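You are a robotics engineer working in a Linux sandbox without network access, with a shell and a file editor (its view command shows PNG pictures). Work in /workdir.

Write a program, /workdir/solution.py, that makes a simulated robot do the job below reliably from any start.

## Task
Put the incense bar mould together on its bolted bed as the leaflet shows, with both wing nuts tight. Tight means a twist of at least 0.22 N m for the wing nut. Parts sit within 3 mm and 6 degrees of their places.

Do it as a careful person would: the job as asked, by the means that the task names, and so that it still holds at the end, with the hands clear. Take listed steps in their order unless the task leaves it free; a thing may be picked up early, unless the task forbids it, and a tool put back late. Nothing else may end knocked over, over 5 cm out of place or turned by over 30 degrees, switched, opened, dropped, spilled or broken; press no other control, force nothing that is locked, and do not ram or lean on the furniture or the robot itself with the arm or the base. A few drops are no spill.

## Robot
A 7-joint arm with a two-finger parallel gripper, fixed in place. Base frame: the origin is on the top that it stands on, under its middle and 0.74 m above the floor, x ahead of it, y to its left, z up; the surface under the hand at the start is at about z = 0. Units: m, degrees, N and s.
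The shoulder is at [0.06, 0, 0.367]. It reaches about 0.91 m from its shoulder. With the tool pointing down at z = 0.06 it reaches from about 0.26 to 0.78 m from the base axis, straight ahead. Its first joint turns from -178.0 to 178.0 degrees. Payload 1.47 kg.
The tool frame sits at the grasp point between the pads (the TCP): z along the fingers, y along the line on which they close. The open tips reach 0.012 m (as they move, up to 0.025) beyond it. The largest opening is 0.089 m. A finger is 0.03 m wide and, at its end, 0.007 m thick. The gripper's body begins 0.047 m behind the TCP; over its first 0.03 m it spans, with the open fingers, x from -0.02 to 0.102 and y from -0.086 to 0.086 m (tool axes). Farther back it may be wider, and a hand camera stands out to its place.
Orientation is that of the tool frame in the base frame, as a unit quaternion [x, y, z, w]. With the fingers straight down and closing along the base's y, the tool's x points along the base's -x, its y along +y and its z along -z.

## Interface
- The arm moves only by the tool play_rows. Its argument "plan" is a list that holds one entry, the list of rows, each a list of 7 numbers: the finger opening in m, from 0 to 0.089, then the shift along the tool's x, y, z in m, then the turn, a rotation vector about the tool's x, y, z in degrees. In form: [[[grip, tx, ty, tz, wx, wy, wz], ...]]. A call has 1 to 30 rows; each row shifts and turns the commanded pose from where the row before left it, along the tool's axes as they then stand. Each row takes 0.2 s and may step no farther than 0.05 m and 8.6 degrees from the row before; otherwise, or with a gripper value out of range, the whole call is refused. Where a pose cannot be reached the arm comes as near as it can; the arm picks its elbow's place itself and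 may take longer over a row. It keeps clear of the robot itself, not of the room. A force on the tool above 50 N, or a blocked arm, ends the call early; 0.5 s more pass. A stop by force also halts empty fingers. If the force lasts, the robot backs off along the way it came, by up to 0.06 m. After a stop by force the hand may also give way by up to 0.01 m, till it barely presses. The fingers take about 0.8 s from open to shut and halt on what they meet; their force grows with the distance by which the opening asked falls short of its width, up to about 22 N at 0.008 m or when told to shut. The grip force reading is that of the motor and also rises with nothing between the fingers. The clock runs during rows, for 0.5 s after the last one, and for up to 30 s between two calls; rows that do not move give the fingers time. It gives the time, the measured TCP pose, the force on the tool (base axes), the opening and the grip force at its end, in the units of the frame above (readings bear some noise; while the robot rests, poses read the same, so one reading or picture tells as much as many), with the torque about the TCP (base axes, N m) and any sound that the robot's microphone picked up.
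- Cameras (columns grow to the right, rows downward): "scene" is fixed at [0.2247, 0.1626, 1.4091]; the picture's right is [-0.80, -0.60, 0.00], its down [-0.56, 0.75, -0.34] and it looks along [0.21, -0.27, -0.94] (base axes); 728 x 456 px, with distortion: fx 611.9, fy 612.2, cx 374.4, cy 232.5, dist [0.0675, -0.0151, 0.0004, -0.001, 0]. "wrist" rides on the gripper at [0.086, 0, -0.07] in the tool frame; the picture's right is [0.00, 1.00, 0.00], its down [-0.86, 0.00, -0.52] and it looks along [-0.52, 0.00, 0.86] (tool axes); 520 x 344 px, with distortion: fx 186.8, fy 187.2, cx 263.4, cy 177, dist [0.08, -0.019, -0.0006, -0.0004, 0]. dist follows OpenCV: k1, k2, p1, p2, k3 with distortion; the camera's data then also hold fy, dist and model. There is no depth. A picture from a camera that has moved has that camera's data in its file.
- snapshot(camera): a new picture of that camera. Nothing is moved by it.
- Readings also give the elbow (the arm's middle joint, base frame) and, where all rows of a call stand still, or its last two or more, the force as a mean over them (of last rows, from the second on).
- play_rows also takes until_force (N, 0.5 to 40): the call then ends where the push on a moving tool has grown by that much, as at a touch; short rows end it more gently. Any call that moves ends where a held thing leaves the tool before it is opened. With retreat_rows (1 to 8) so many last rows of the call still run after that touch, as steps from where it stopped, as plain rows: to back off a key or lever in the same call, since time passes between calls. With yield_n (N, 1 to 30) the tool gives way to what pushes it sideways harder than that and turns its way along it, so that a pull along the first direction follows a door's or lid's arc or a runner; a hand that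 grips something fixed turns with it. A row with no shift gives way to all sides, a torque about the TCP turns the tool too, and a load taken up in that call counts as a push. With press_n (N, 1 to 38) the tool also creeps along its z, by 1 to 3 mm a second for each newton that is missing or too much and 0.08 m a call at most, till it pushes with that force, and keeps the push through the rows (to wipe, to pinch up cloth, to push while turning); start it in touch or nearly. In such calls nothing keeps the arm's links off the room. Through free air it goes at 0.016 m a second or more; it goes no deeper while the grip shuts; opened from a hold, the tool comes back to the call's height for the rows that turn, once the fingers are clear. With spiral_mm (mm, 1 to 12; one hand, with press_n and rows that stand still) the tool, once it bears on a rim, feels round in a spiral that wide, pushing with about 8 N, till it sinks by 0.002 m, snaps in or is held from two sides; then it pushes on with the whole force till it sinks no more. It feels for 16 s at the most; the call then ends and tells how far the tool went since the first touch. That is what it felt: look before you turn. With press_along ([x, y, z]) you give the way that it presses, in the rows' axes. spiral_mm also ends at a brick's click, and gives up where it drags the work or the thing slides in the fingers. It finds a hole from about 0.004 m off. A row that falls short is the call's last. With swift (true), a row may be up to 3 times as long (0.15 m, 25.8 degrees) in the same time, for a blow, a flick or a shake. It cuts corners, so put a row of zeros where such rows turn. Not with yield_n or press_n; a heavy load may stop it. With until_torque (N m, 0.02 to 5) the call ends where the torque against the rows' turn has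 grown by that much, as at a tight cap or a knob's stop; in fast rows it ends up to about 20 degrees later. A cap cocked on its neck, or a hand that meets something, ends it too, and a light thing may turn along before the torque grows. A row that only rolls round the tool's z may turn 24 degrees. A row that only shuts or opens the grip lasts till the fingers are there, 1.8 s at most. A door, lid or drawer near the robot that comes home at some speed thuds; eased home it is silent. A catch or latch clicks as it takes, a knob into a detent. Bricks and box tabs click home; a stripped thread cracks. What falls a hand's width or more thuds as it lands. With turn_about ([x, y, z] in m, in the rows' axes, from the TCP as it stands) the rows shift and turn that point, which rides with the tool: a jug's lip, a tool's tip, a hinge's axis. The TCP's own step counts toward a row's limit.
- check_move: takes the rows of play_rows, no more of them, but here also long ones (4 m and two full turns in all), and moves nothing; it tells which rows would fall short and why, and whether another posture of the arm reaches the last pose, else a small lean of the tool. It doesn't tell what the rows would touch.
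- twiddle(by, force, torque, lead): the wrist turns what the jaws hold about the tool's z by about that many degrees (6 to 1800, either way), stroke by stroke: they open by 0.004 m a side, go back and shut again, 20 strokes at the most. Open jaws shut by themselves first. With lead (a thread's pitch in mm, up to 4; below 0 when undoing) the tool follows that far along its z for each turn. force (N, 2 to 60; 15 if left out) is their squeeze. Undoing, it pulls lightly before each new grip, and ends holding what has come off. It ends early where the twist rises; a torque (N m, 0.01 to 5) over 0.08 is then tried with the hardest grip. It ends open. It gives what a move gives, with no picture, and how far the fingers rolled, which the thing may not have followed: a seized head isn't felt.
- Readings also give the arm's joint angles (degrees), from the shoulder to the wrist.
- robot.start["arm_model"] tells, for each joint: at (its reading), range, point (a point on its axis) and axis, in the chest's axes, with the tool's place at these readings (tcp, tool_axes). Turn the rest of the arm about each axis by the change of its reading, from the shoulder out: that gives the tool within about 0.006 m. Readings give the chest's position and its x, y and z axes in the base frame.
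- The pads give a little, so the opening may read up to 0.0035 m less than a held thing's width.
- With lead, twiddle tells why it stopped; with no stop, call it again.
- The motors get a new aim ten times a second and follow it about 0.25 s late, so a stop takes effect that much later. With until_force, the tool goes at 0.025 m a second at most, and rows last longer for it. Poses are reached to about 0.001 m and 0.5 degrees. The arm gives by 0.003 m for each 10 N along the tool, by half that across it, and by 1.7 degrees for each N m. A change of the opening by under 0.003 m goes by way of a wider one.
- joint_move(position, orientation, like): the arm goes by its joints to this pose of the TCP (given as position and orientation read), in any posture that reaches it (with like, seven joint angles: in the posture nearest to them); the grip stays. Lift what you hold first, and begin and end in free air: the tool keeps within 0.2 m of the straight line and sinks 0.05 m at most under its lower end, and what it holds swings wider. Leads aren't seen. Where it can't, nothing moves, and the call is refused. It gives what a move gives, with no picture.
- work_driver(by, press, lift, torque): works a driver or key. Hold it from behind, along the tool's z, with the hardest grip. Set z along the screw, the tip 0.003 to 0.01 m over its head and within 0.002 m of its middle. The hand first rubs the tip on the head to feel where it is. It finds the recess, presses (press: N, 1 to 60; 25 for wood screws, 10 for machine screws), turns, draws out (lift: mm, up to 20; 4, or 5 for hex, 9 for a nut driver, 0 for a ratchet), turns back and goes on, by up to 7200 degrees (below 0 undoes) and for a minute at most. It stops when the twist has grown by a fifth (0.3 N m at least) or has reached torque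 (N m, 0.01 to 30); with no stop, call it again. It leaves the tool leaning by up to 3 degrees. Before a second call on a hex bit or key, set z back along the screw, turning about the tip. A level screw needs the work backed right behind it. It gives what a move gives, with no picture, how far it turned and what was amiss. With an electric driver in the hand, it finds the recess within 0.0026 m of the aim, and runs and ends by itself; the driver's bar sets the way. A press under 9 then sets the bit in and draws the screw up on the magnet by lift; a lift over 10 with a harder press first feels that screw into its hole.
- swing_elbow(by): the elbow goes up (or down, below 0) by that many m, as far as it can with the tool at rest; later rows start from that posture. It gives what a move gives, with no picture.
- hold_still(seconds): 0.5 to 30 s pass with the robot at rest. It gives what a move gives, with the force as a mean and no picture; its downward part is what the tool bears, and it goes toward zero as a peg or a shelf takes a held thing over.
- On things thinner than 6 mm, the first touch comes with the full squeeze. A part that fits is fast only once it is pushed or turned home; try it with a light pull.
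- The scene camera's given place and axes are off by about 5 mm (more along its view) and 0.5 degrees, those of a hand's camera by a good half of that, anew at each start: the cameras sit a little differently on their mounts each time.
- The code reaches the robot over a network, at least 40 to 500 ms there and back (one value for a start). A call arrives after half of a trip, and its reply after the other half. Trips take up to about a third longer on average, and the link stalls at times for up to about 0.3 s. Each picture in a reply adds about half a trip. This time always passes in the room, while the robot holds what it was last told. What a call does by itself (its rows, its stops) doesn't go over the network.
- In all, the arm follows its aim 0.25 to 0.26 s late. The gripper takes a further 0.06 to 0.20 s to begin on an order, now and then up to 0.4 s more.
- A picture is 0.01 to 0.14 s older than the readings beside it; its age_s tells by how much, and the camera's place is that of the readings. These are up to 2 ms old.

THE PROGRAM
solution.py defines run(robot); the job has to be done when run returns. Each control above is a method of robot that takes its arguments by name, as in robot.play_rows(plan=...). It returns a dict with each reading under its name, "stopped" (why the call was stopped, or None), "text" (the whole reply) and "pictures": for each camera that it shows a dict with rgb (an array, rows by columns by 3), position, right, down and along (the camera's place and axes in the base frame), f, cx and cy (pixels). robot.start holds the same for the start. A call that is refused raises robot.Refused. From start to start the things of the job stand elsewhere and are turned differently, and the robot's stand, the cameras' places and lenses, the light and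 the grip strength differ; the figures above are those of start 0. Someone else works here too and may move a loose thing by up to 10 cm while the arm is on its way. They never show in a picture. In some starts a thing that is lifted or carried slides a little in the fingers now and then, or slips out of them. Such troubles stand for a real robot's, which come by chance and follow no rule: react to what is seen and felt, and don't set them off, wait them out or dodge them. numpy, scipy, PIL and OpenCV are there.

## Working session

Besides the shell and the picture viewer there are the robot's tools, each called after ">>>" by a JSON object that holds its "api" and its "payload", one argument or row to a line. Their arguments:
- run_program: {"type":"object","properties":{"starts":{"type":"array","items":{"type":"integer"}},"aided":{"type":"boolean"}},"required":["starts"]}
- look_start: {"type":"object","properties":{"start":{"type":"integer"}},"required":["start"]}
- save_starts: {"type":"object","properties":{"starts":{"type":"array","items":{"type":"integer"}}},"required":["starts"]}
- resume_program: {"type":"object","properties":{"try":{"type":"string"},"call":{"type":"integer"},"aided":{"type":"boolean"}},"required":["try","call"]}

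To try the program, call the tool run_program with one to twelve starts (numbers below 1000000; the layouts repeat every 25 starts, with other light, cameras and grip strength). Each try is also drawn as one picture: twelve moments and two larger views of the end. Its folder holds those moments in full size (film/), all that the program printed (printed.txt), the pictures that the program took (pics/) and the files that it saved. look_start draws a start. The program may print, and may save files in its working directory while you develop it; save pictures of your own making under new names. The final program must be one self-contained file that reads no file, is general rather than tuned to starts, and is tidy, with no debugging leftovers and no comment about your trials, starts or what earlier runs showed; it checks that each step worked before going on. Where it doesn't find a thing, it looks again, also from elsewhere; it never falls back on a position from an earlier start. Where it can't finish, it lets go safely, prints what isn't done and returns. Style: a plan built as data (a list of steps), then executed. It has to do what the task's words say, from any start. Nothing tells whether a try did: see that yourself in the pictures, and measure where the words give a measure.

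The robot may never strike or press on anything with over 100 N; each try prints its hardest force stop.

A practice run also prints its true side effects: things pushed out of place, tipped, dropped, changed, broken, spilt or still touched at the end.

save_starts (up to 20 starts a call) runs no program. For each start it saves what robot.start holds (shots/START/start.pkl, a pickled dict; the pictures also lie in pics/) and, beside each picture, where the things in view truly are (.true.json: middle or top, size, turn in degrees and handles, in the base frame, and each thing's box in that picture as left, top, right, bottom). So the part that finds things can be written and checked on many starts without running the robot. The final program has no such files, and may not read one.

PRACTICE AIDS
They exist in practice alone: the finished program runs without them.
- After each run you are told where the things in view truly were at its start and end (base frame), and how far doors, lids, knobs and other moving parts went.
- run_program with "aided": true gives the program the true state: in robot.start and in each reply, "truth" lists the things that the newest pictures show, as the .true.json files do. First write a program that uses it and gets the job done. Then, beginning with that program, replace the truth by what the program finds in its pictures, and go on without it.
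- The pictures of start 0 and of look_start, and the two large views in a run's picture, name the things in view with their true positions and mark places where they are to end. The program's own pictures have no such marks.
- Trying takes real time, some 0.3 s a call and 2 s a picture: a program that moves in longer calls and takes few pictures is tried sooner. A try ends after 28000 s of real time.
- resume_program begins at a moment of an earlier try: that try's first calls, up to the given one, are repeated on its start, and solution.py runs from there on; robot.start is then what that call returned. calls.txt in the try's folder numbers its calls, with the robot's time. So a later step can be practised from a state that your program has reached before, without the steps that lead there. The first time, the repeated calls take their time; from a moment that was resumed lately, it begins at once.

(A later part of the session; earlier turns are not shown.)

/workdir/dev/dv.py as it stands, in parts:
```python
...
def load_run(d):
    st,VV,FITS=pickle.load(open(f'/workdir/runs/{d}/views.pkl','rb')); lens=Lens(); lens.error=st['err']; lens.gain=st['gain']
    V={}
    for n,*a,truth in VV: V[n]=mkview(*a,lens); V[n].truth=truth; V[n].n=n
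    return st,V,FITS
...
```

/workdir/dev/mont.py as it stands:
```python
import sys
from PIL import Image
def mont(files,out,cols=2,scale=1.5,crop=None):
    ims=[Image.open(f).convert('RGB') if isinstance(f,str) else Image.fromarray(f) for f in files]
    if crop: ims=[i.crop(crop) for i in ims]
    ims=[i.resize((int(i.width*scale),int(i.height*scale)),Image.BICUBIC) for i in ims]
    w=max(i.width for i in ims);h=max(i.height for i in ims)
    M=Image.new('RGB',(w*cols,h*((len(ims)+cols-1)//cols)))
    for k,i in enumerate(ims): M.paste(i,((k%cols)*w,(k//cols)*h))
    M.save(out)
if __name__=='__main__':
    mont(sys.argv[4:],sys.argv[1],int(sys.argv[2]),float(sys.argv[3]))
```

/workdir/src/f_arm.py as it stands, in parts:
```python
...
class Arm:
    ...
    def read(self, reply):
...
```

>>> {"api": "run_program", "payload": {
  "starts": [5,2],
  "aided": true
}}

```text
start 5: the program ran to its end; ended at 377 s after 187 calls; force stops 0; side effects: none; picture: runs/013_start5/film.png
truly, at the start (base frame, m): mould liner middle [0.165, -0.375, 0.017], turned 180.0 degrees; end comb middle [0.449, -0.101, 0.015], turned 69.0 degrees; end comb middle [0.221, -0.138, 0.015], turned 179.0 degrees; mould wall middle [0.635, -0.075, 0.023], turned 176.0 degrees; mould wall middle [0.633, -0.106, 0.023], turned 176.0 degrees; mould wall middle [0.631, -0.137, 0.023], turned 176.0 degrees; mould wall middle [0.629, -0.168, 0.023], turned 176.0 degrees; rammer middle [0.626, -0.206, 0.032], turned 176.0 degrees; rammer middle [0.624, -0.246, 0.032], turned 176.0 degrees; rammer middle [0.621, -0.286, 0.032], turned 176.0 degrees; press bar middle [0.064, -0.259, 0.006], turned -154.0 degrees; wing nut middle [0.36, -0.069, 0.011], turned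 148.0 degrees; wing nut middle [0.54, -0.359, 0.011], turned 153.0 degrees; parts rack middle [0.628, -0.18, 0.009], turned 176.0 degrees
truly, at the end (base frame, m): mould liner middle [0.165, -0.375, 0.017], turned 180.0 degrees; end comb middle [0.449, -0.101, 0.015], turned 69.0 degrees; end comb middle [0.221, -0.138, 0.015], turned 179.0 degrees; mould wall middle [0.635, -0.075, 0.023], turned 176.0 degrees; mould wall middle [0.633, -0.106, 0.023], turned 176.0 degrees; mould wall middle [0.631, -0.137, 0.023], turned 176.0 degrees; mould wall middle [0.629, -0.168, 0.023], turned 176.0 degrees; rammer middle [0.626, -0.206, 0.032], turned 176.0 degrees; rammer middle [0.624, -0.246, 0.032], turned 176.0 degrees; rammer middle [0.621, -0.286, 0.032], turned 176.0 degrees; press bar middle [0.386, -0.22, 0.082], turned -180.0 degrees; wing nut middle [0.385, -0.276, 0.099], turned -175.0 degrees; wing nut middle [0.385, -0.164, 0.099], turned -137.0 degrees; mould leaflet middle [0.385, -0.534, 0.133], turned 180.0 degrees; parts rack middle [0.628, -0.18, 0.009], turned 176.0 degrees
truly, parts that move: brown mailer right inner wall turns from 90 (shut) to 0 (open) degrees: -0 at the start, -0 to -0 on the way, -0 at the end

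start 2: the program ran to its end; ended at 253 s after 141 calls; force stops 0; side effects: none; picture: runs/013_start2/film.png
truly, at the start (base frame, m): mould liner middle [0.292, -0.383, 0.017], turned -178.0 degrees; end comb middle [0.504, -0.043, 0.015], turned 74.0 degrees; end comb middle [0.406, -0.02, 0.015], turned -123.0 degrees; mould wall middle [0.694, -0.155, 0.023], turned 175.0 degrees; mould wall middle [0.692, -0.186, 0.023], turned 175.0 degrees; mould wall middle [0.689, -0.217, 0.023], turned 175.0 degrees; mould wall middle [0.687, -0.248, 0.023], turned 175.0 degrees; rammer middle [0.684, -0.286, 0.032], turned 175.0 degrees; rammer middle [0.68, -0.326, 0.032], turned 175.0 degrees; rammer middle [0.677, -0.366, 0.032], turned 175.0 degrees; press bar middle [0.182, -0.381, 0.006], turned -2.0 degrees; wing nut middle [0.416, -0.102, 0.011], turned -149.0 degrees; wing nut middle [0.267, -0.31, 0.011], turned 58.0 degrees; mould leaflet middle [0.435, -0.534, 0.133], turned 180.0 degrees; long divider middle [-0.06, -0.248, 0.023], turned -180.0 degrees
truly, at the end (base frame, m): mould liner middle [0.292, -0.383, 0.017], turned -178.0 degrees; end comb middle [0.504, -0.043, 0.015], turned 74.0 degrees; end comb middle [0.406, -0.02, 0.015], turned -123.0 degrees; mould wall middle [0.694, -0.155, 0.023], turned 175.0 degrees; mould wall middle [0.692, -0.186, 0.023], turned 175.0 degrees; mould wall middle [0.689, -0.217, 0.023], turned 175.0 degrees; mould wall middle [0.687, -0.248, 0.023], turned 175.0 degrees; rammer middle [0.684, -0.286, 0.032], turned 175.0 degrees; rammer middle [0.68, -0.326, 0.032], turned 175.0 degrees; rammer middle [0.677, -0.366, 0.032], turned 175.0 degrees; press bar middle [0.182,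 -0.381, 0.006], turned -2.0 degrees; wing nut middle [0.435, -0.276, 0.106], turned -40.0 degrees; wing nut middle [0.435, -0.164, 0.099], turned -112.0 degrees; mould leaflet middle [0.435, -0.534, 0.133], turned 180.0 degrees; parts rack middle [0.686, -0.26, 0.009], turned 175.0 degrees
```

```bash
cd /workdir; sed -n '/^hover wing nut/,$p' runs/013_start5/log.txt | sed 's/ J \[.* \([-0-9]*\)\]/ J\1/; s/mean force.*//' | cut -c1-250 | grep -v "n10 \|n1 d\[0. 0. 0.\]" | awk 'NR<=34 || (NR>36 && NR<58) || NR>92'
```

```text
(no output)
```

```bash
cd /workdir && sed -n '/^take wing nut/,$p' runs/013_start5/log.txt | sed 's/ J \[.*[ ]\([-0-9]*\)\]/ J\1/; s/mean force.*//; s/{.press_n.*}/PN/' | cut -c1-230 | grep -v "n10 \|n1 d\[0. 0. 0.\]" | awk 'NR<=75'
```

```text
(no output)
```

```bash
cd /workdir && ls runs/013_start5; wc runs/013_start5/log.txt; grep -v "^  " runs/013_start5/log.txt | cut -c1-150 | head -40
```

```text
calls.txt
film
film.png
log.txt
pics
printed.txt
solution.py
views.pkl
  190  6065 30217 runs/013_start5/log.txt
roll (np.float64(0.2869901945519445), np.float64(-89.99999999999999))
nut z [0.5 0.5 9.8] [ 0.3  0.3 -0.1]
nut z [-0.5 -0.1  8.9] [ -1.2  -0.5 180. ] [([0.36, -0.069, 0.011], 148.0), ([0.385, -0.164, 0.106], 63.0)]
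nut z [ 0.2 -0.2  7.8] [ -1.3  -0.2 180. ] [([0.36, -0.069, 0.011], 148.0), ([0.385, -0.164, 0.105], -117.0)]
nut z [ 0.5 -0.1  7.3] [   1.1    0.3 -179.9] [([0.36, -0.069, 0.011], 148.0), ([0.385, -0.164, 0.105], 63.0)]
nut z [ 0.1 -0.   6.4] [ -1.1  -0.3 180. ] [([0.36, -0.069, 0.011], 148.0), ([0.385, -0.164, 0.104], -117.0)]
nut z [-0.5 -0.2  5.9] [ -1.   -0.2 180. ] [([0.36, -0.069, 0.011], 148.0), ([0.385, -0.164, 0.103], 63.0)]
nut z [ 0.6 -0.1  5.7] [ -1.4  -0.1 179.7] [([0.36, -0.069, 0.011], 148.0), ([0.385, -0.164, 0.103], -117.0)]
nut z [ 0.2 -0.4  5.1] [ -1.2   0.3 180. ] [([0.36, -0.069, 0.011], 148.0), ([0.385, -0.164, 0.102], 63.0)]
nut z [ 0.1 -0.2  4.1] [ -1.2   0.3 180. ] [([0.36, -0.069, 0.011], 148.0), ([0.385, -0.164, 0.101], -117.0)]
nut z [ 1.1 -0.3  3.4] [ -1.3   0.  179.7] [([0.36, -0.069, 0.011], 148.0), ([0.385, -0.164, 0.101], 63.0)]
nut z [ 1.1 -0.3  2.1] [ -1.6  -0.1 179.7] [([0.36, -0.069, 0.011], 148.0), ([0.385, -0.164, 0.1], -117.0)]
nut z [ 1.  -0.   1.9] [ -1.2   0.3 179.9] [([0.36, -0.069, 0.011], 148.0), ([0.385, -0.164, 0.1], 63.0)]
nut z [ 1.7 -0.2  1.5] [ -1.6   0.3 179.7] [([0.36, -0.069, 0.011], 148.0), ([0.385, -0.164, 0.099], -117.0)]
nut z [-1.3  1.1  1.6] [  0.2   0.2 -14.6] [([0.36, -0.069, 0.011], 148.0), ([0.385, -0.164, 0.099], -132.0)]
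roll (np.float64(0.3494605512754588), np.float64(-89.99999999999999))
nut z [0.8 0.7 9.1] [-0.   0.3  0. ]
nut z [-0.2 -0.2  8.9] [   1.    -0.2 -179.8] [([0.385, -0.276, 0.106], 50.0), ([0.385, -0.164, 0.099], -137.0)]
nut z [-1.5 -0.1  7.4] [   0.8    0.1 -179.6] [([0.385, -0.276, 0.105], -130.0), ([0.385, -0.164, 0.099], -137.0)]
nut z [-1.6 -0.1  6.8] [   0.9   -0.4 -179.7] [([0.385, -0.276, 0.105], 50.0), ([0.385, -0.164, 0.099], -137.0)]
nut z [-1.5 -0.1  6.4] [   0.8   -0.3 -179.5] [([0.385, -0.276, 0.104], -130.0), ([0.385, -0.164, 0.099], -137.0)]
nut z [-0.6 -0.3  5.4] [   0.8   -0.1 -179.6] [([0.385, -0.276, 0.103], 50.0), ([0.385, -0.164, 0.099], -137.0)]
nut z [-0.9 -0.1  4.4] [   1.     0.2 -179.5] [([0.385, -0.276, 0.103], -130.0), ([0.385, -0.164, 0.099], -137.0)]
nut z [-1.3 -0.3  4.2] [   0.9   -0.4 -179.7] [([0.385, -0.276, 0.102], 50.0), ([0.385, -0.164, 0.099], -137.0)]
nut z [-1.1 -0.3  3.3] [   0.8    0.1 -179.6] [([0.385, -0.276, 0.101], -130.0), ([0.385, -0.164, 0.099], -137.0)]
nut z [-0.7 -0.1  2.9] [   0.9    0.  -179.6] [([0.385, -0.276, 0.101], 50.0), ([0.385, -0.164, 0.099], -137.0)]
nut z [-1.1 -0.3  2.4] [   0.8   -0.1 -179.7] [([0.385, -0.276, 0.1], -130.0), ([0.385, -0.164, 0.099], -137.0)]
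nut z [-0.7  0.1  1.9] [   0.7   -0.5 -179.6] [([0.385, -0.276, 0.1], 50.0), ([0.385, -0.164, 0.099], -137.0)]
nut z [ 0.2 -0.2  1.3] [   0.9   -0.4 -179.8] [([0.385, -0.276, 0.099], -130.0), ([0.385, -0.164, 0.099], -137.0)]
nut z [-0.1  0.8  1. ] [  0.3   0.5 -15.8] [([0.385, -0.276, 0.099], -146.0), ([0.385, -0.164, 0.099], -137.0)]
```

```bash
cd /workdir && f(){ sed 's/ J \[.*[ ]\([-0-9]*\)\]/ J\1/; s/{.press_n[^}]*}/PN/; s/d\[0. 0. 0.\]//' | cut -c1-260; }; grep -v "^nut z" runs/013_start5/log.txt | f | awk 'NR>=38' | grep -v "n10 " | awk 'NR<=26 || (NR>=42 && NR<=54) || NR>=92'; echo; grep "^nut z" runs/013_start2/log.txt | cut -c1-120| tail -8; tail -32 runs/013_start2/log.txt | f
```

```text
  #46 t106 play n4 d[ 0.   0.2 40.3] r[ 0.2 -0.  -0.4]  p [ 540.6 -359.3   51. ] F [-0.1, 0.7, 0.0] T [0.03, 0.0, 0.02] w18.2 J-21
  fit check_place wing nut [47] m0.84 s0.98 moved [-0.2  0.4 -0. ] [-0.   0.  -0.2]
  #48 t108 play n1 d[ 0.  -0.  12.6] r[0. 0. 0.] {'until_force': 5} p [ 539.8 -359.7   37.7] F [0.3, -0.7, -0.4] T [0.0, 0.0, 0.02] w18.2 J-22
  #49 t109 play n2  r[0. 0. 0.]  p [ 539.8 -359.7   37.8] F [-0.4, -1.3, 0.2] T [0.01, -0.01, 0.0] w4.4 J-22 mean force: [-0.1, 0.03, -0.14]
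  #50 t111 play n3 d[  0.    0.1 -14. ] r[-0. -0. -0.]  p [ 540.6 -358.3   52.5] F [-0.8, -0.3, 0.0] T [0.0, 0.02, 0.01] w4.4 J-21
  #51 t114 play n15 d[ -96.9 -213.4 -101.8] r[  0.2  -0.  -89.4]  p [ 383.3 -165.3  154.4] F [-0.2, -0.4, -0.6] T [0.01, -0.01, -0.01] w4.4 J-91
  fit check_hold wing nut [52] m0.35 s0.14 moved [ 0.4  0.3 -0.1] [-0.   0.4 -0. ]
  #53 t116 play n3 d[ 2.2  0.8 17.2] r[-0.2 -0.5  0. ]  p [ 385.6 -163.5  136.8] F [-0.1, -0.6, 0.5] T [0.01, -0.03, 0.01] w4.4 J-89
  fit check_hold wing nut [54] m0.51 s0.12 moved [ 0.6  0.  -0. ] [-0.   0.3 -0. ]
  #55 t118 play n2 d[ 0.4 -1.3 -0. ] r[ 0. -0. -0.]  p [ 385.  -162.9  136.2] F [1.1, 0.8, 0.0] T [0.02, 0.0, 0.01] w4.4 J-89
  #57 t119 play n6 d[ 0.1 -0.  10. ] r[-0. -0.  0.] {'until_force': 4} p [ 385.  -163.5  133.8] F [2.5, -2.6, -0.8] T [0.0, -0.02, -0.05] w4.4 J-89 stopped in row 4: the force on the tool changed by as much as was asked; the commanded pose now lies on the row'
  #59 t123 play n12  r[  0.   0. 180.] PN p [ 384.9 -163.9  132.9] F [-0.7, -4.8, 3.7] T [0.04, 0.0, 0.01] w4.4 J89
  #62 t128 play n1  r[0. 0. 0.]  p [ 384.8 -163.1  132.3] F [0.7, -1.4, 2.8] T [0.0, -0.01, -0.03] w4.4 J-90 mean force: [0.44, -0.71, 2.17]
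  #63 t131 play n12  r[  0.   0. 180.] PN p [ 384.6 -164.5  131.8] F [-0.5, -4.2, 3.9] T [0.01, 0.02, 0.01] w4.4 J89
  #66 t137 play n1  r[0. 0. 0.]  p [ 385.4 -163.1  132. ] F [-0.3, 1.2, 5.0] T [0.01, 0.03, -0.04] w4.6 J-90 mean force: [-0.14, 0.12, 3.21]
  #67 t140 play n12  r[  0.   0. 180.] PN p [ 384.5 -164.8  131.3] F [-2.5, -4.8, 3.9] T [-0.01, 0.06, 0.04] w4.6 J88
  #70 t145 play n1  r[0. 0. 0.]  p [ 385.2 -163.4  131.2] F [-0.9, 0.6, 3.9] T [-0.03, -0.01, -0.01] w4.3 J-90 mean force: [0.08, -0.23, 2.7]
  #71 t148 play n12  r[  0.   0. 180.] PN p [ 384.7 -164.5  130.4] F [-2.5, -1.9, 5.1] T [0.01, 0.05, 0.05] w4.3 J88
  #73 t153 play n1  r[0. 0. 0.]  p [ 385.  -163.9  130.5] F [-1.1, 0.4, 5.0] T [0.03, 0.0, 0.01] w4.5 J-90 mean force: [0.05, 0.07, 2.71]
  #74 t156 play n12  r[  0.   0. 180.] PN p [ 384.9 -163.9  129.9] F [-0.9, -0.7, 4.9] T [0.03, 0.04, 0.06] w4.5 J88
  #76 t161 play n1  r[0. 0. 0.]  p [ 384.9 -163.8  127.2] F [0.8, 0.2, 1.4] T [0.02, -0.01, 0.02] w16.8 J-90 mean force: [0.52, -0.11, 0.03]
  #77 t164 play n12  r[  0.   0. 180.] PN p [ 384.6 -164.8  129.7] F [-1.3, -2.2, 5.2] T [0.0, 0.06, -0.01] w4.1 J88
  #79 t170 play n1  r[0. 0. 0.]  p [ 385.4 -163.2  130. ] F [-1.2, 0.5, 3.4] T [0.01, 0.05, -0.01] w4.4 J-90 mean force: [-0.85, 0.61, 2.02]
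  #80 t173 play n12  r[  0.   0. 180.] PN p [ 384.6 -164.5  129.1] F [-2.6, -1.0, 4.8] T [-0.03, 0.02, 0.06] w4.4 J88
  #82 t178 play n1  r[0. 0. 0.]  p [ 385.3 -163.3  128.9] F [-2.3, 1.9, 5.1] T [0.02, 0.03, 0.0] w4.1 J-90 mean force: [-1.39, 0.27, 2.81]
  #83 t181 play n12  r[  0.   0. 180.] PN p [ 384.8 -164.5  128.1] F [-2.9, -1.3, 3.5] T [0.01, 0.04, 0.02] w4.1 J87
  #107 t230 play n2 d[ -0.2   0.1 -30. ] r[-0.  0. -0.]  p [ 387.6 -163.8  186.8] F [-0.3, 0.4, 1.0] T [0.03, -0.01, 0.01] w29.8 J-68
roll (np.float64(0.3494605512754588), np.float64(-89.99999999999999))
  #109 t233 play n12 d[-10.7 -87.4  94.7] r[ 0.4  0.1 75.9]  p [359.3 -66.3  90. ] F [0.1, -0.1, -0.6] T [0.0, 0.01, -0.02] w18.0 J20
  fit check_place wing nut [110] m0.92 s1.00 moved [-0.2 -0.2 -0. ] [-0.   0.   1.4]
  #111 t235 play n4 d[ 2.6  1.8 38.7] r[-0.1  0.4 -1. ]  p [363.7 -71.9  51.1] F [0.1, 0.6, 1.1] T [0.02, -0.01, -0.01] w18.0 J18
  fit check_place wing nut [112] m0.86 s0.95 moved [ 0.6 -0.2 -0. ] [-0.   0.   0.1]
  #113 t236 play n2 d[-3.6 -0.1 -0. ] r[ 0.   0.  -0.5]  p [360.4 -69.8  52.4] F [0.8, 1.5, 0.1] T [0.02, 0.02, 0.01] w18.0 J18
  #114 t238 play n1 d[-0.1  0.  14.1] r[-0.  0. -0.] {'until_force': 5} p [360.5 -68.8  38.3] F [0.0, -0.1, 0.1] T [-0.01, -0.03, 0.01] w18.0 J18
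  #115 t239 play n2  r[0. 0. 0.]  p [360.3 -68.9  38.3] F [-0.3, -0.2, -0.6] T [-0.02, 0.02, 0.01] w4.5 J18 mean force: [0.26, -0.03, 0.23]
  #116 t240 play n3 d[  0.  -0. -14.] r[0. 0. 0.]  p [358.5 -68.8  52.7] F [1.1, 0.0, -0.4] T [0.0, 0.0, 0.01] w4.5 J18
  #117 t246 play n19 d[   0.3  177.8 -101.7] r[  0.1  -0.  -81. ]  p [ 382.4 -276.3  153.6] F [0.5, 0.6, -0.3] T [-0.01, -0.03, 0.01] w4.5 J-95
  fit check_hold wing nut [118] m0.45 s0.14 moved [ 0.2  0.3 -0.1] [-0.   0.4 -0. ]
  #119 t247 play n3 d[ 2.2  1.1 16.2] r[ 0.4 -0.4 -0.5]  p [ 384.8 -275.8  137.8] F [0.3, 0.4, 0.0] T [0.03, -0.01, 0.01] w4.5 J-95
  #175 t365 play n3  r[0. 0. 3.]  p [ 385.8 -275.8  125.8] F [1.9, -1.9, -0.4] T [-0.12, 0.19, 0.88] w7.1 J-49 mean force: [1.58, -2.84, -1.54]
  #176 t366 play n3  r[0. 0. 3.]  p [ 385.8 -275.8  125.9] F [0.8, -3.5, -0.1] T [-0.15, 0.2, 0.89] w8.5 J-46 mean force: [0.54, -4.48, -1.02]
  #177 t368 play n3  r[0. 0. 3.]  p [ 386.  -275.7  126. ] F [1.2, -3.2, 2.5] T [-0.1, 0.2, 0.83] w9.5 J-43 mean force: [0.62, -2.79, 1.3]
  #178 t369 play n3  r[0. 0. 3.]  p [ 386.1 -275.6  126.2] F [0.8, -2.2, 2.9] T [-0.09, 0.04, 0.93] w10.8 J-40 mean force: [0.53, -2.54, 1.8]
  #179 t370 play n3  r[0. 0. 3.]  p [ 386.1 -275.7  126.2] F [3.2, -1.3, 1.7] T [-0.01, 0.08, 0.97] w11.5 J-38 mean force: [1.39, -2.13, 1.28]
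  #180 t372 play n3  r[0. 0. 3.]  p [ 386.  -275.8  126.1] F [-0.2, -1.8, 4.1] T [0.0, -0.12, 0.99] w12.8 J-36 mean force: [1.34, -1.48, 2.5]
  #181 t373 play n3  r[0. 0. 3.]  p [ 385.7 -275.7  126.1] F [3.2, -1.3, 0.5] T [0.02, -0.28, 0.98] w13.8 J-33 mean force: [2.27, -1.6, 2.11]
  #183 t375 play n2  r[0. 0. 0.]  p [ 385.1 -276.1  124.8] F [0.6, 0.0, -0.4] T [-0.02, -0.06, -0.02] w29.8 J-31 mean force: [0.64, -0.06, 0.5]
  #184 t376 play n2 d[  0.   0. -30.] r[ 0.  0. -0.]  p [ 384.6 -276.1  155.1] F [-0.5, 0.9, -0.5] T [-0.02, 0.01, 0.0] w29.8 J-29
  #186 t377 play n2 d[ -0.   0. -30.] r[0. 0. 0.]  p [ 383.6 -276.8  185.5] F [-0.8, -0.7, -0.2] T [-0.03, -0.03, -0.02] w29.8 J-28

nut z [ -0.8   0.  -15.9] [  3.   -0.4 180. ] [([0.416, -0.102, 0.011], -149.0), ([0.435, -0.164, 0.101], 86.0)]
nut z [ -1.3  -0.1 -18.8] [  3.   -0.2 179.5] [([0.416, -0.102, 0.011], -149.0), ([0.435, -0.164, 0.1], -94.0)]
nut z [ -1.5  -0.1 -20.5] [  3.4  -0.3 179.5] [([0.416, -0.102, 0.011], -149.0), ([0.435, -0.164, 0.1], 86.0)]
nut z [ -1.2   0.1 -23.9] [  3.4  -0.4 180. ] [([0.416, -0.102, 0.011], -149.0), ([0.435, -0.164, 0.099], -94.0)]
nut z [ -0.5  -0.  -25.7] [-0.2  0.1 -7.8] [([0.416, -0.102, 0.011], -149.0), ([0.435, -0.164, 0.099], -107.0)]
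nut z [-0.6  0.1  8.7] [-0.   0.2  0.1]
nut z [10.8 -0.1 13.7] [  44.5    0.1 -174. ] [([0.435, -0.276, 0.106], 54.0), ([0.435, -0.164, 0.099], -112.0)]
nut z [ 8.3  8.8 14.4] [ 25.6   0.1 -99.5] [([0.435, -0.276, 0.106], -43.0), ([0.435, -0.164, 0.099], -112.0)]
  #106 t212 play n2 d[ 0.6  0.8 -0.1] r[-0. -0.  0.]  p [ 437.2 -274.4  142.7] F [-0.4, -0.2, -0.1] T [0.03, 0.01, -0.04] w4.4 J-67
  #107 t213 play n2 d[-0.6 -0.8  0.1] r[-0. -0.  0.]  p [ 435.  -274.3  142.4] F [-0.1, -0.4, 0.6] T [-0.01, -0.01, 0.03] w4.4 J-67
  #108 t214 play n2 d[ 0.6  0.8 -0.1] r[-0. -0.  0.]  p [ 436.3 -273.4  142.4] F [0.6, 0.9, -0.4] T [-0.06, -0.02, -0.03] w4.4 J-67
  #109 t215 play n2 d[-0.8  0.6  0.2] r[-0. -0.  0.]  p [ 436.1 -274.4  142.2] F [-0.4, 0.2, -0.4] T [0.0, -0.01, 0.0] w4.4 J-67
  #111 t217 play n6 d[ 2.5 -0.   9.7] r[ 0. -0.  0.] {'until_force': 4} p [ 436.6 -274.   137.5] F [-0.8, 0.4, 0.3] T [-0.03, -0.03, 0.04] w4.4 J-67 stopped in row 5: the force on the tool changed by as much as was asked; the commanded pose now lies on the row
nut z [-0.6  0.1  8.7] [-0.   0.2  0.1]
  #113 t221 play n12  r[  0.   0. 180.] PN p [ 439.6 -269.9  138.3] F [1.8, 7.4, 2.6] T [0.24, -0.08, 0.0] w4.4 J98
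nut z [10.8 -0.1 13.7] [  44.5    0.1 -174. ] [([0.435, -0.276, 0.106], 54.0), ([0.435, -0.164, 0.099], -112.0)]
  #114 t225 play n10  r[   0.    0. -180.]  p [ 436.2 -274.7  136.9] F [0.1, 0.3, -0.1] T [0.03, 0.02, 0.01] w47.9 J-68
  #116 t226 play n1  r[0. 0. 0.]  p [ 435.9 -274.3  137. ] F [-0.7, 1.5, 0.9] T [-0.07, 0.06, 0.05] w4.4 J-67 mean force: [-0.48, 0.06, 0.38]
  #117 t229 play n12  r[  0.   0. 180.] PN p [ 437.9 -273.2  140.6] F [-0.1, 0.5, 1.2] T [0.01, -0.04, -0.03] w0.0 J29 stopped in row 9: the held thing left the tool; the commanded pose is now the measured one
nut z [ 8.3  8.8 14.4] [ 25.6   0.1 -99.5] [([0.435, -0.276, 0.106], -43.0), ([0.435, -0.164, 0.099], -112.0)]
  #119 t230 play n3  r[0. 0. 0.]  p [ 437.7 -273.2  140.7] F [-0.3, -0.5, 0.4] T [0.02, -0.03, -0.01] w0.0 J29 mean force: [0.63, 0.16, 0.33]
  #120 t232 play n3  r[0. 0. 3.]  p [ 437.4 -273.5  140.7] F [-0.4, -0.6, -0.8] T [0.01, -0.04, 0.0] w0.0 J31 mean force: [-0.13, 0.05, 0.07]
  #121 t233 play n3  r[0. 0. 3.]  p [ 438.5 -273.6  140.9] F [-0.6, -0.2, -0.3] T [-0.02, 0.0, 0.0] w0.0 J34 mean force: [-0.22, 0.04, 0.04]
  #122 t234 play n3  r[0. 0. 3.]  p [ 438.2 -272.9  140.6] F [0.2, -0.2, 0.1] T [-0.02, 0.01, 0.0] w0.0 J37 mean force: [-0.01, -0.33, 0.16]
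  #123 t235 play n3  r[0. 0. 3.]  p [ 438.  -273.   140.6] F [0.6, -0.8, 0.4] T [-0.03, -0.03, 0.01] w0.0 J39 mean force: [0.16, 0.16, 0.04]
  #124 t236 play n3  r[0. 0. 3.]  p [ 438.  -272.9  140.7] F [-0.2, -0.2, 1.3] T [0.03, 0.0, -0.02] w0.0 J42 mean force: [0.06, -0.21, 0.51]
  #125 t238 play n3  r[0. 0. 3.]  p [ 438.3 -272.8  140.6] F [-0.3, -0.4, 0.2] T [-0.03, 0.03, 0.0] w0.0 J45 mean force: [-0.08, -0.31, -0.13]
  #126 t239 play n3  r[0. 0. 3.]  p [ 437.1 -272.8  140.9] F [-1.3, -0.2, 1.5] T [-0.03, 0.01, -0.03] w0.0 J48 mean force: [0.29, -0.24, 0.35]
  #127 t240 play n3  r[0. 0. 3.]  p [ 437.7 -272.8  141.3] F [0.4, -1.1, 0.5] T [0.0, 0.0, 0.01] w0.0 J51 mean force: [-0.19, 0.06, 0.1]
  #128 t241 play n3  r[0. 0. 3.]  p [ 438.1 -272.9  140.8] F [0.9, -0.7, 1.6] T [-0.01, 0.0, 0.0] w0.0 J53 mean force: [0.17, 0.08, 1.26]
  #129 t242 play n3  r[0. 0. 3.]  p [ 437.9 -272.6  140.4] F [0.5, -0.8, 0.2] T [-0.03, 0.0, 0.02] w0.0 J56 mean force: [0.06, 0.36, 0.04]
  #130 t243 play n3  r[0. 0. 3.]  p [ 437.6 -272.9  140.4] F [0.9, -0.8, -0.3] T [0.05, 0.02, -0.01] w0.0 J59 mean force: [-0.11, 0.0, 0.23]
  #131 t245 play n3  r[0. 0. 3.]  p [ 437.7 -272.9  140.4] F [-0.1, 0.0, 0.7] T [0.01, -0.01, 0.0] w0.0 J61 mean force: [0.02, 0.15, 0.1]
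  #132 t246 play n3  r[0. 0. 3.]  p [ 437.9 -272.7  140.3] F [0.4, -0.4, -0.3] T [0.0, -0.01, -0.03] w0.0 J64 mean force: [-0.15, -0.05, -0.09]
  #133 t247 play n3  r[0. 0. 3.]  p [ 438.  -272.8  140.3] F [0.1, 0.4, -0.4] T [0.01, 0.01, 0.03] w0.0 J67 mean force: [0.11, -0.14, -0.17]
  #134 t248 play n3  r[0. 0. 3.]  p [ 437.4 -273.2  140.6] F [0.1, -0.2, -0.1] T [-0.02, -0.02, 0.01] w0.0 J69 mean force: [0.16, 0.02, -0.01]
  #135 t250 play n3  r[0. 0. 3.]  p [ 437.6 -273.1  140.5] F [-0.3, 0.4, -0.9] T [0.02, -0.04, 0.01] w0.0 J72 mean force: [0.23, -0.08, -0.07]
  #137 t251 play n2  r[0. 0. 0.]  p [ 437.9 -273.1  140.9] F [0.9, 0.4, 0.4] T [0.05, -0.04, 0.04] w30.1 J72 mean force: [0.82, 0.17, 0.72]
  #138 t252 play n2 d[  6.5   3.7 -29.1] r[ 0. -0. -0.]  p [ 437.8 -273.8  168.9] F [0.3, -0.4, -0.1] T [0.02, 0.01, -0.01] w30.1 J73
  #140 t253 play n2 d[  6.5   3.6 -29.1] r[0. 0. 0.]  p [ 437.7 -273.7  199.8] F [-0.6, -0.3, 0.4] T [-0.01, -0.01, 0.01] w30.1 J74
```

```bash
cd /workdir && f(){ sed 's/ J \[.*[ ]\([-0-9]*\)\]/ J\1/; s/{.press_n[^}]*}/PN/; s/d\[0. 0. 0.\]//; s/mean force.*//' | cut -c1-230; }; grep -E "^  #(9[4-9]|10[0-5]|16[2-9]|17[0-4]) " runs/013_start5/log.txt | f; grep -n "fit check\|SETB" runs/013_start2/log.txt | head -20 | cut -c1-150;  sed -n '13,30p' runs/013_start2/log.txt | f
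```

```text
  #94 t212 play n1  r[0. 0. 0.]  p [ 385.9 -162.   126.2] F [-3.0, 2.5, 6.9] T [0.08, 0.06, -0.03] w4.5 J-90 
  #95 t215 play n12  r[  0.   0. 180.] PN p [ 384.2 -165.8  125.5] F [-7.7, -6.2, 7.2] T [0.01, 0.07, 0.09] w4.5 J87
  #96 t218 play n10  r[   0.    0. -180.]  p [ 385.8 -161.8  123.6] F [-0.6, 0.2, -0.3] T [0.0, -0.01, -0.01] w47.5 J-90
  #97 t220 play n1  r[0. 0. 0.]  p [ 386.1 -161.8  125.6] F [-1.7, 1.1, 5.5] T [0.01, 0.04, 0.0] w4.4 J-90 
  #98 t221 play n12  r[  0.   0. 180.] PN p [ 386.6 -162.2  125.6] F [-0.9, 0.9, 1.1] T [-0.09, 0.01, -0.17] w4.4 J-75 stopped in row 3: the torque grew by the amount asked; the commanded pose is now the measured one
  #100 t223 play n3  r[0. 0. 0.]  p [ 386.6 -162.2  125.6] F [0.6, -0.2, -0.1] T [-0.1, 0.05, -0.01] w4.4 J-76 
  #101 t224 play n3  r[0. 0. 3.]  p [ 386.6 -162.1  125.5] F [-0.3, -0.8, 0.2] T [0.16, -0.12, 0.24] w4.6 J-73 
  #102 t225 play n3  r[0. 0. 3.]  p [ 386.7 -162.2  125.5] F [0.4, -0.7, -0.5] T [0.13, -0.16, 0.34] w4.6 J-70 
  #104 t227 play n2  r[0. 0. 0.]  p [ 386.7 -162.2  125.4] F [-0.6, -0.2, 0.1] T [0.01, -0.01, 0.01] w29.8 J-69 
  #105 t228 play n2 d[ -0.2   0.1 -30. ] r[-0. -0. -0.]  p [ 386.9 -162.6  155.9] F [-0.1, 0.3, -0.2] T [0.01, -0.01, 0.03] w29.8 J-68
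  #162 t349 play n1  r[0. 0. 0.]  p [ 385.5 -275.4  125.6] F [0.3, 0.4, 3.0] T [-0.02, 0.01, 0.0] w4.2 J-91 
  #163 t350 play n12  r[  0.   0. 180.] PN p [ 385.6 -275.6  125.6] F [0.8, -0.3, 0.8] T [-0.06, 0.07, -0.17] w4.2 J-76 stopped in row 3: the torque grew by the amount asked; the commanded pose is now the measured one
  #165 t352 play n3  r[0. 0. 0.]  p [ 385.6 -275.6  125.6] F [-0.3, -0.5, 0.6] T [-0.06, 0.11, -0.09] w4.2 J-76 
  #166 t353 play n3  r[0. 0. 3.]  p [ 385.6 -275.6  125.6] F [0.6, 1.2, 0.3] T [-0.04, 0.07, 0.31] w4.8 J-74 
  #167 t355 play n3  r[0. 0. 3.]  p [ 385.6 -275.6  125.6] F [0.4, -1.1, -0.6] T [-0.1, 0.19, 0.27] w4.8 J-71 
  #168 t356 play n3  r[0. 0. 3.]  p [ 385.7 -275.6  125.6] F [0.5, -0.3, -2.9] T [0.1, -0.26, 0.32] w4.8 J-68 
  #169 t357 play n3  r[0. 0. 3.]  p [ 385.7 -275.7  125.6] F [-0.4, -0.2, -2.3] T [-0.09, 0.21, 0.39] w4.8 J-66 
  #170 t358 play n3  r[0. 0. 3.]  p [ 385.7 -275.7  125.6] F [-0.4, -0.6, -1.4] T [-0.1, 0.25, 0.42] w4.8 J-63 
  #171 t360 play n3  r[0. 0. 3.]  p [ 385.7 -275.7  125.7] F [2.5, -1.4, -1.1] T [-0.11, 0.24, 0.62] w4.8 J-60 
  #172 t361 play n3  r[0. 0. 3.]  p [ 385.7 -275.7  125.7] F [1.3, -2.7, -0.9] T [-0.08, 0.05, 0.66] w5.3 J-57 
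  #173 t362 play n3  r[0. 0. 3.]  p [ 385.7 -275.7  125.7] F [1.4, -3.4, -1.4] T [-0.08, 0.05, 0.73] w6.1 J-54 
  #174 t364 play n3  r[0. 0. 3.]  p [ 385.8 -275.8  125.8] F [0.5, -2.5, -0.2] T [-0.11, 0.17, 0.83] w6.6 J-52 
16:  fit check_place wing nut [23] m0.99 s0.98 moved [-0.5 -0.7 -0. ] [-0.  -0.   0.3]
18:  fit check_place wing nut [25] m0.92 s0.88 moved [-0.4 -0.1 -0. ] [ 0.  -0.   0.2]
27:  fit check_hold wing nut [34] m0.58 s0.14 moved [-0.4  0.  -0.3] [-0.  -0.7  0. ]
29:  fit check_hold wing nut [36] m0.56 s0.14 moved [-0.   0.  -0.2] [-0.  -0.4  0. ]
94:  fit check_place wing nut [95] m0.94 s0.98 moved [ 0.5 -0.  -0. ] [-0.   0.  -0.4]
96:  fit check_place wing nut [97] m0.92 s0.98 moved [-0.1 -0.  -0. ] [ 0.  -0.  -0.4]
102:  fit check_hold wing nut [103] m0.40 s0.27 moved [-1.4  0.2 -0. ] [-0.  -0.5 -0. ]
104:  fit check_hold wing nut [105] m0.66 s0.24 moved [1.  0.  0.3] [-0.  0. -0.]
  #21 t70 play n2 d[  0.2   0.1 -40. ] r[0. 0. 0.]  p [ 449.1 -215.4  290.3] F [-0.5, -0.3, 0.1] T [-0.01, -0.01, -0.03] w88.9 J132
roll (np.float64(0.33279985520050104), np.float64(-90.0))
  #22 t73 play n10 d[192.4  28.2 199.4] r[  0.2  -0.2 -37.8]  p [ 269.3 -310.7   91.9] F [-0.1, 0.0, -0.2] T [0.01, -0.01, 0.01] w17.9 J55
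  fit check_place wing nut [23] m0.99 s0.98 moved [-0.5 -0.7 -0. ] [-0.  -0.   0.3]
  #24 t74 play n4 d[ 0.4  1.7 40.5] r[-0.1 -0.  -0.5]  p [ 266.2 -309.7   50.9] F [-0.2, 0.0, 0.5] T [-0.02, 0.02, -0.01] w17.9 J47
  fit check_place wing nut [25] m0.92 s0.88 moved [-0.4 -0.1 -0. ] [ 0.  -0.   0.2]
  #26 t76 play n2 d[-0.5 -0.8  0. ] r[ 0. -0.  0.]  p [ 267.6 -309.6   51. ] F [-0.2, 0.7, 0.0] T [0.01, 0.02, -0.03] w17.9 J48
  #27 t76 play n2 d[-0. -0. -0.] r[ 0.  -0.  -0.5]  p [ 267.6 -309.6   50.9] F [-0.3, -1.1, 0.1] T [-0.01, 0.05, -0.01] w17.9 J47
  #28 t78 play n1 d[-0.   0.  12.6] r[-0.  0. -0.] {'until_force': 5} p [ 267.5 -309.2   39.1] F [-0.8, -0.7, 0.0] T [0.05, 0.0, -0.01] w17.9 J46
  #29 t78 play n2 d[ 0.8 -0.5  0. ] r[-0.  0. -0.]  p [ 268.5 -310.    38.7] F [-0.2, 0.0, 0.5] T [0.0, -0.02, -0.02] w17.9 J46
  #30 t80 play n2 d[ 0.5  0.8 -0. ] r[-0.  0. -0.]  p [ 267.2 -309.9   38.7] F [-0.2, 0.8, 0.3] T [-0.02, -0.03, -0.01] w17.9 J46
  #31 t81 play n2  r[0. 0. 0.]  p [ 267.2 -309.9   38.6] F [0.3, 0.4, 0.2] T [0.0, 0.01, -0.03] w4.5 J46 
  #32 t82 play n3 d[  0.  -0. -14.] r[-0.  0. -0.]  p [ 267.3 -309.5   52.5] F [-0.2, 0.0, 0.0] T [0.0, -0.01, -0.01] w4.5 J47
  #33 t89 play n29 d[  54.1 -154.  -103.1] r[   0.1   -0.1 -188.2]  p [ 434.  -162.9  156.5] F [0.1, -0.3, 0.4] T [-0.02, -0.01, -0.02] w4.5 J-88
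  fit check_hold wing nut [34] m0.58 s0.14 moved [-0.4  0.  -0.3] [-0.  -0.7  0. ]
  #35 t90 play n3 d[ 0.5  1.4 17.6] r[ 0.  -0.7  0.4]  p [ 435.5 -163.3  138.9] F [-0.1, -0.2, -0.7] T [0.03, 0.0, -0.03] w4.5 J-86
  fit check_hold wing nut [36] m0.56 s0.14 moved [-0.   0.  -0.2] [-0.  -0.4  0. ]
  #37 t91 play n2 d[ 0. -0.  0.] r[-0.  -0.5 -0. ]  p [ 435.5 -164.   139.1] F [0.0, -1.0, -0.9] T [-0.04, -0.01, 0.02] w4.5 J-85
```

```bash
cd /workdir && grep -c -i "crack\|sound" runs/013_start5/log.txt; python - <<'E'
exec(open('/workdir/dev/dv.py').read())
st,V,FITS=load_run('013_start5')
print([t for t in V[187].truth if t['name']=='wing nut'])
ims=[]
def cr(n,x0=213,y0=165,w=100): return cv2.resize((255*(np.clip(V[n].rgb,0,255)/255)**.7).astype(np.uint8)[y0:y0+w,x0:x0+w],(440,440),interpolation=cv2.INTER_CUBIC)
print(sorted(V))
for n in (47,52,56,58,61,106): ims.append(cr(n))
mont(ims,'/tmp/m.png',3,1)
E
```

```text
0
[{'name': 'wing nut', 'centre': [0.385, -0.276, 0.099], 'size': [0.041, 0.017, 0.022], 'yaw': -175.0, 'tilt': 0, 'foot_top_z': [0.088, 0.11]}, {'name': 'wing nut', 'centre': [0.385, -0.164, 0.099], 'size': [0.041, 0.017, 0.022], 'yaw': -137.0, 'tilt': 0, 'foot_top_z': [0.088, 0.11]}]
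[4, 6, 8, 10, 12, 14, 16, 18, 20, 22, 33, 35, 41, 43, 45, 47, 52, 54, 56, 58, 61, 65, 69, 99, 103, 106, 108, 110, 112, 118, 120, 121, 123, 126, 130, 134, 164, 182, 185, 187]
```

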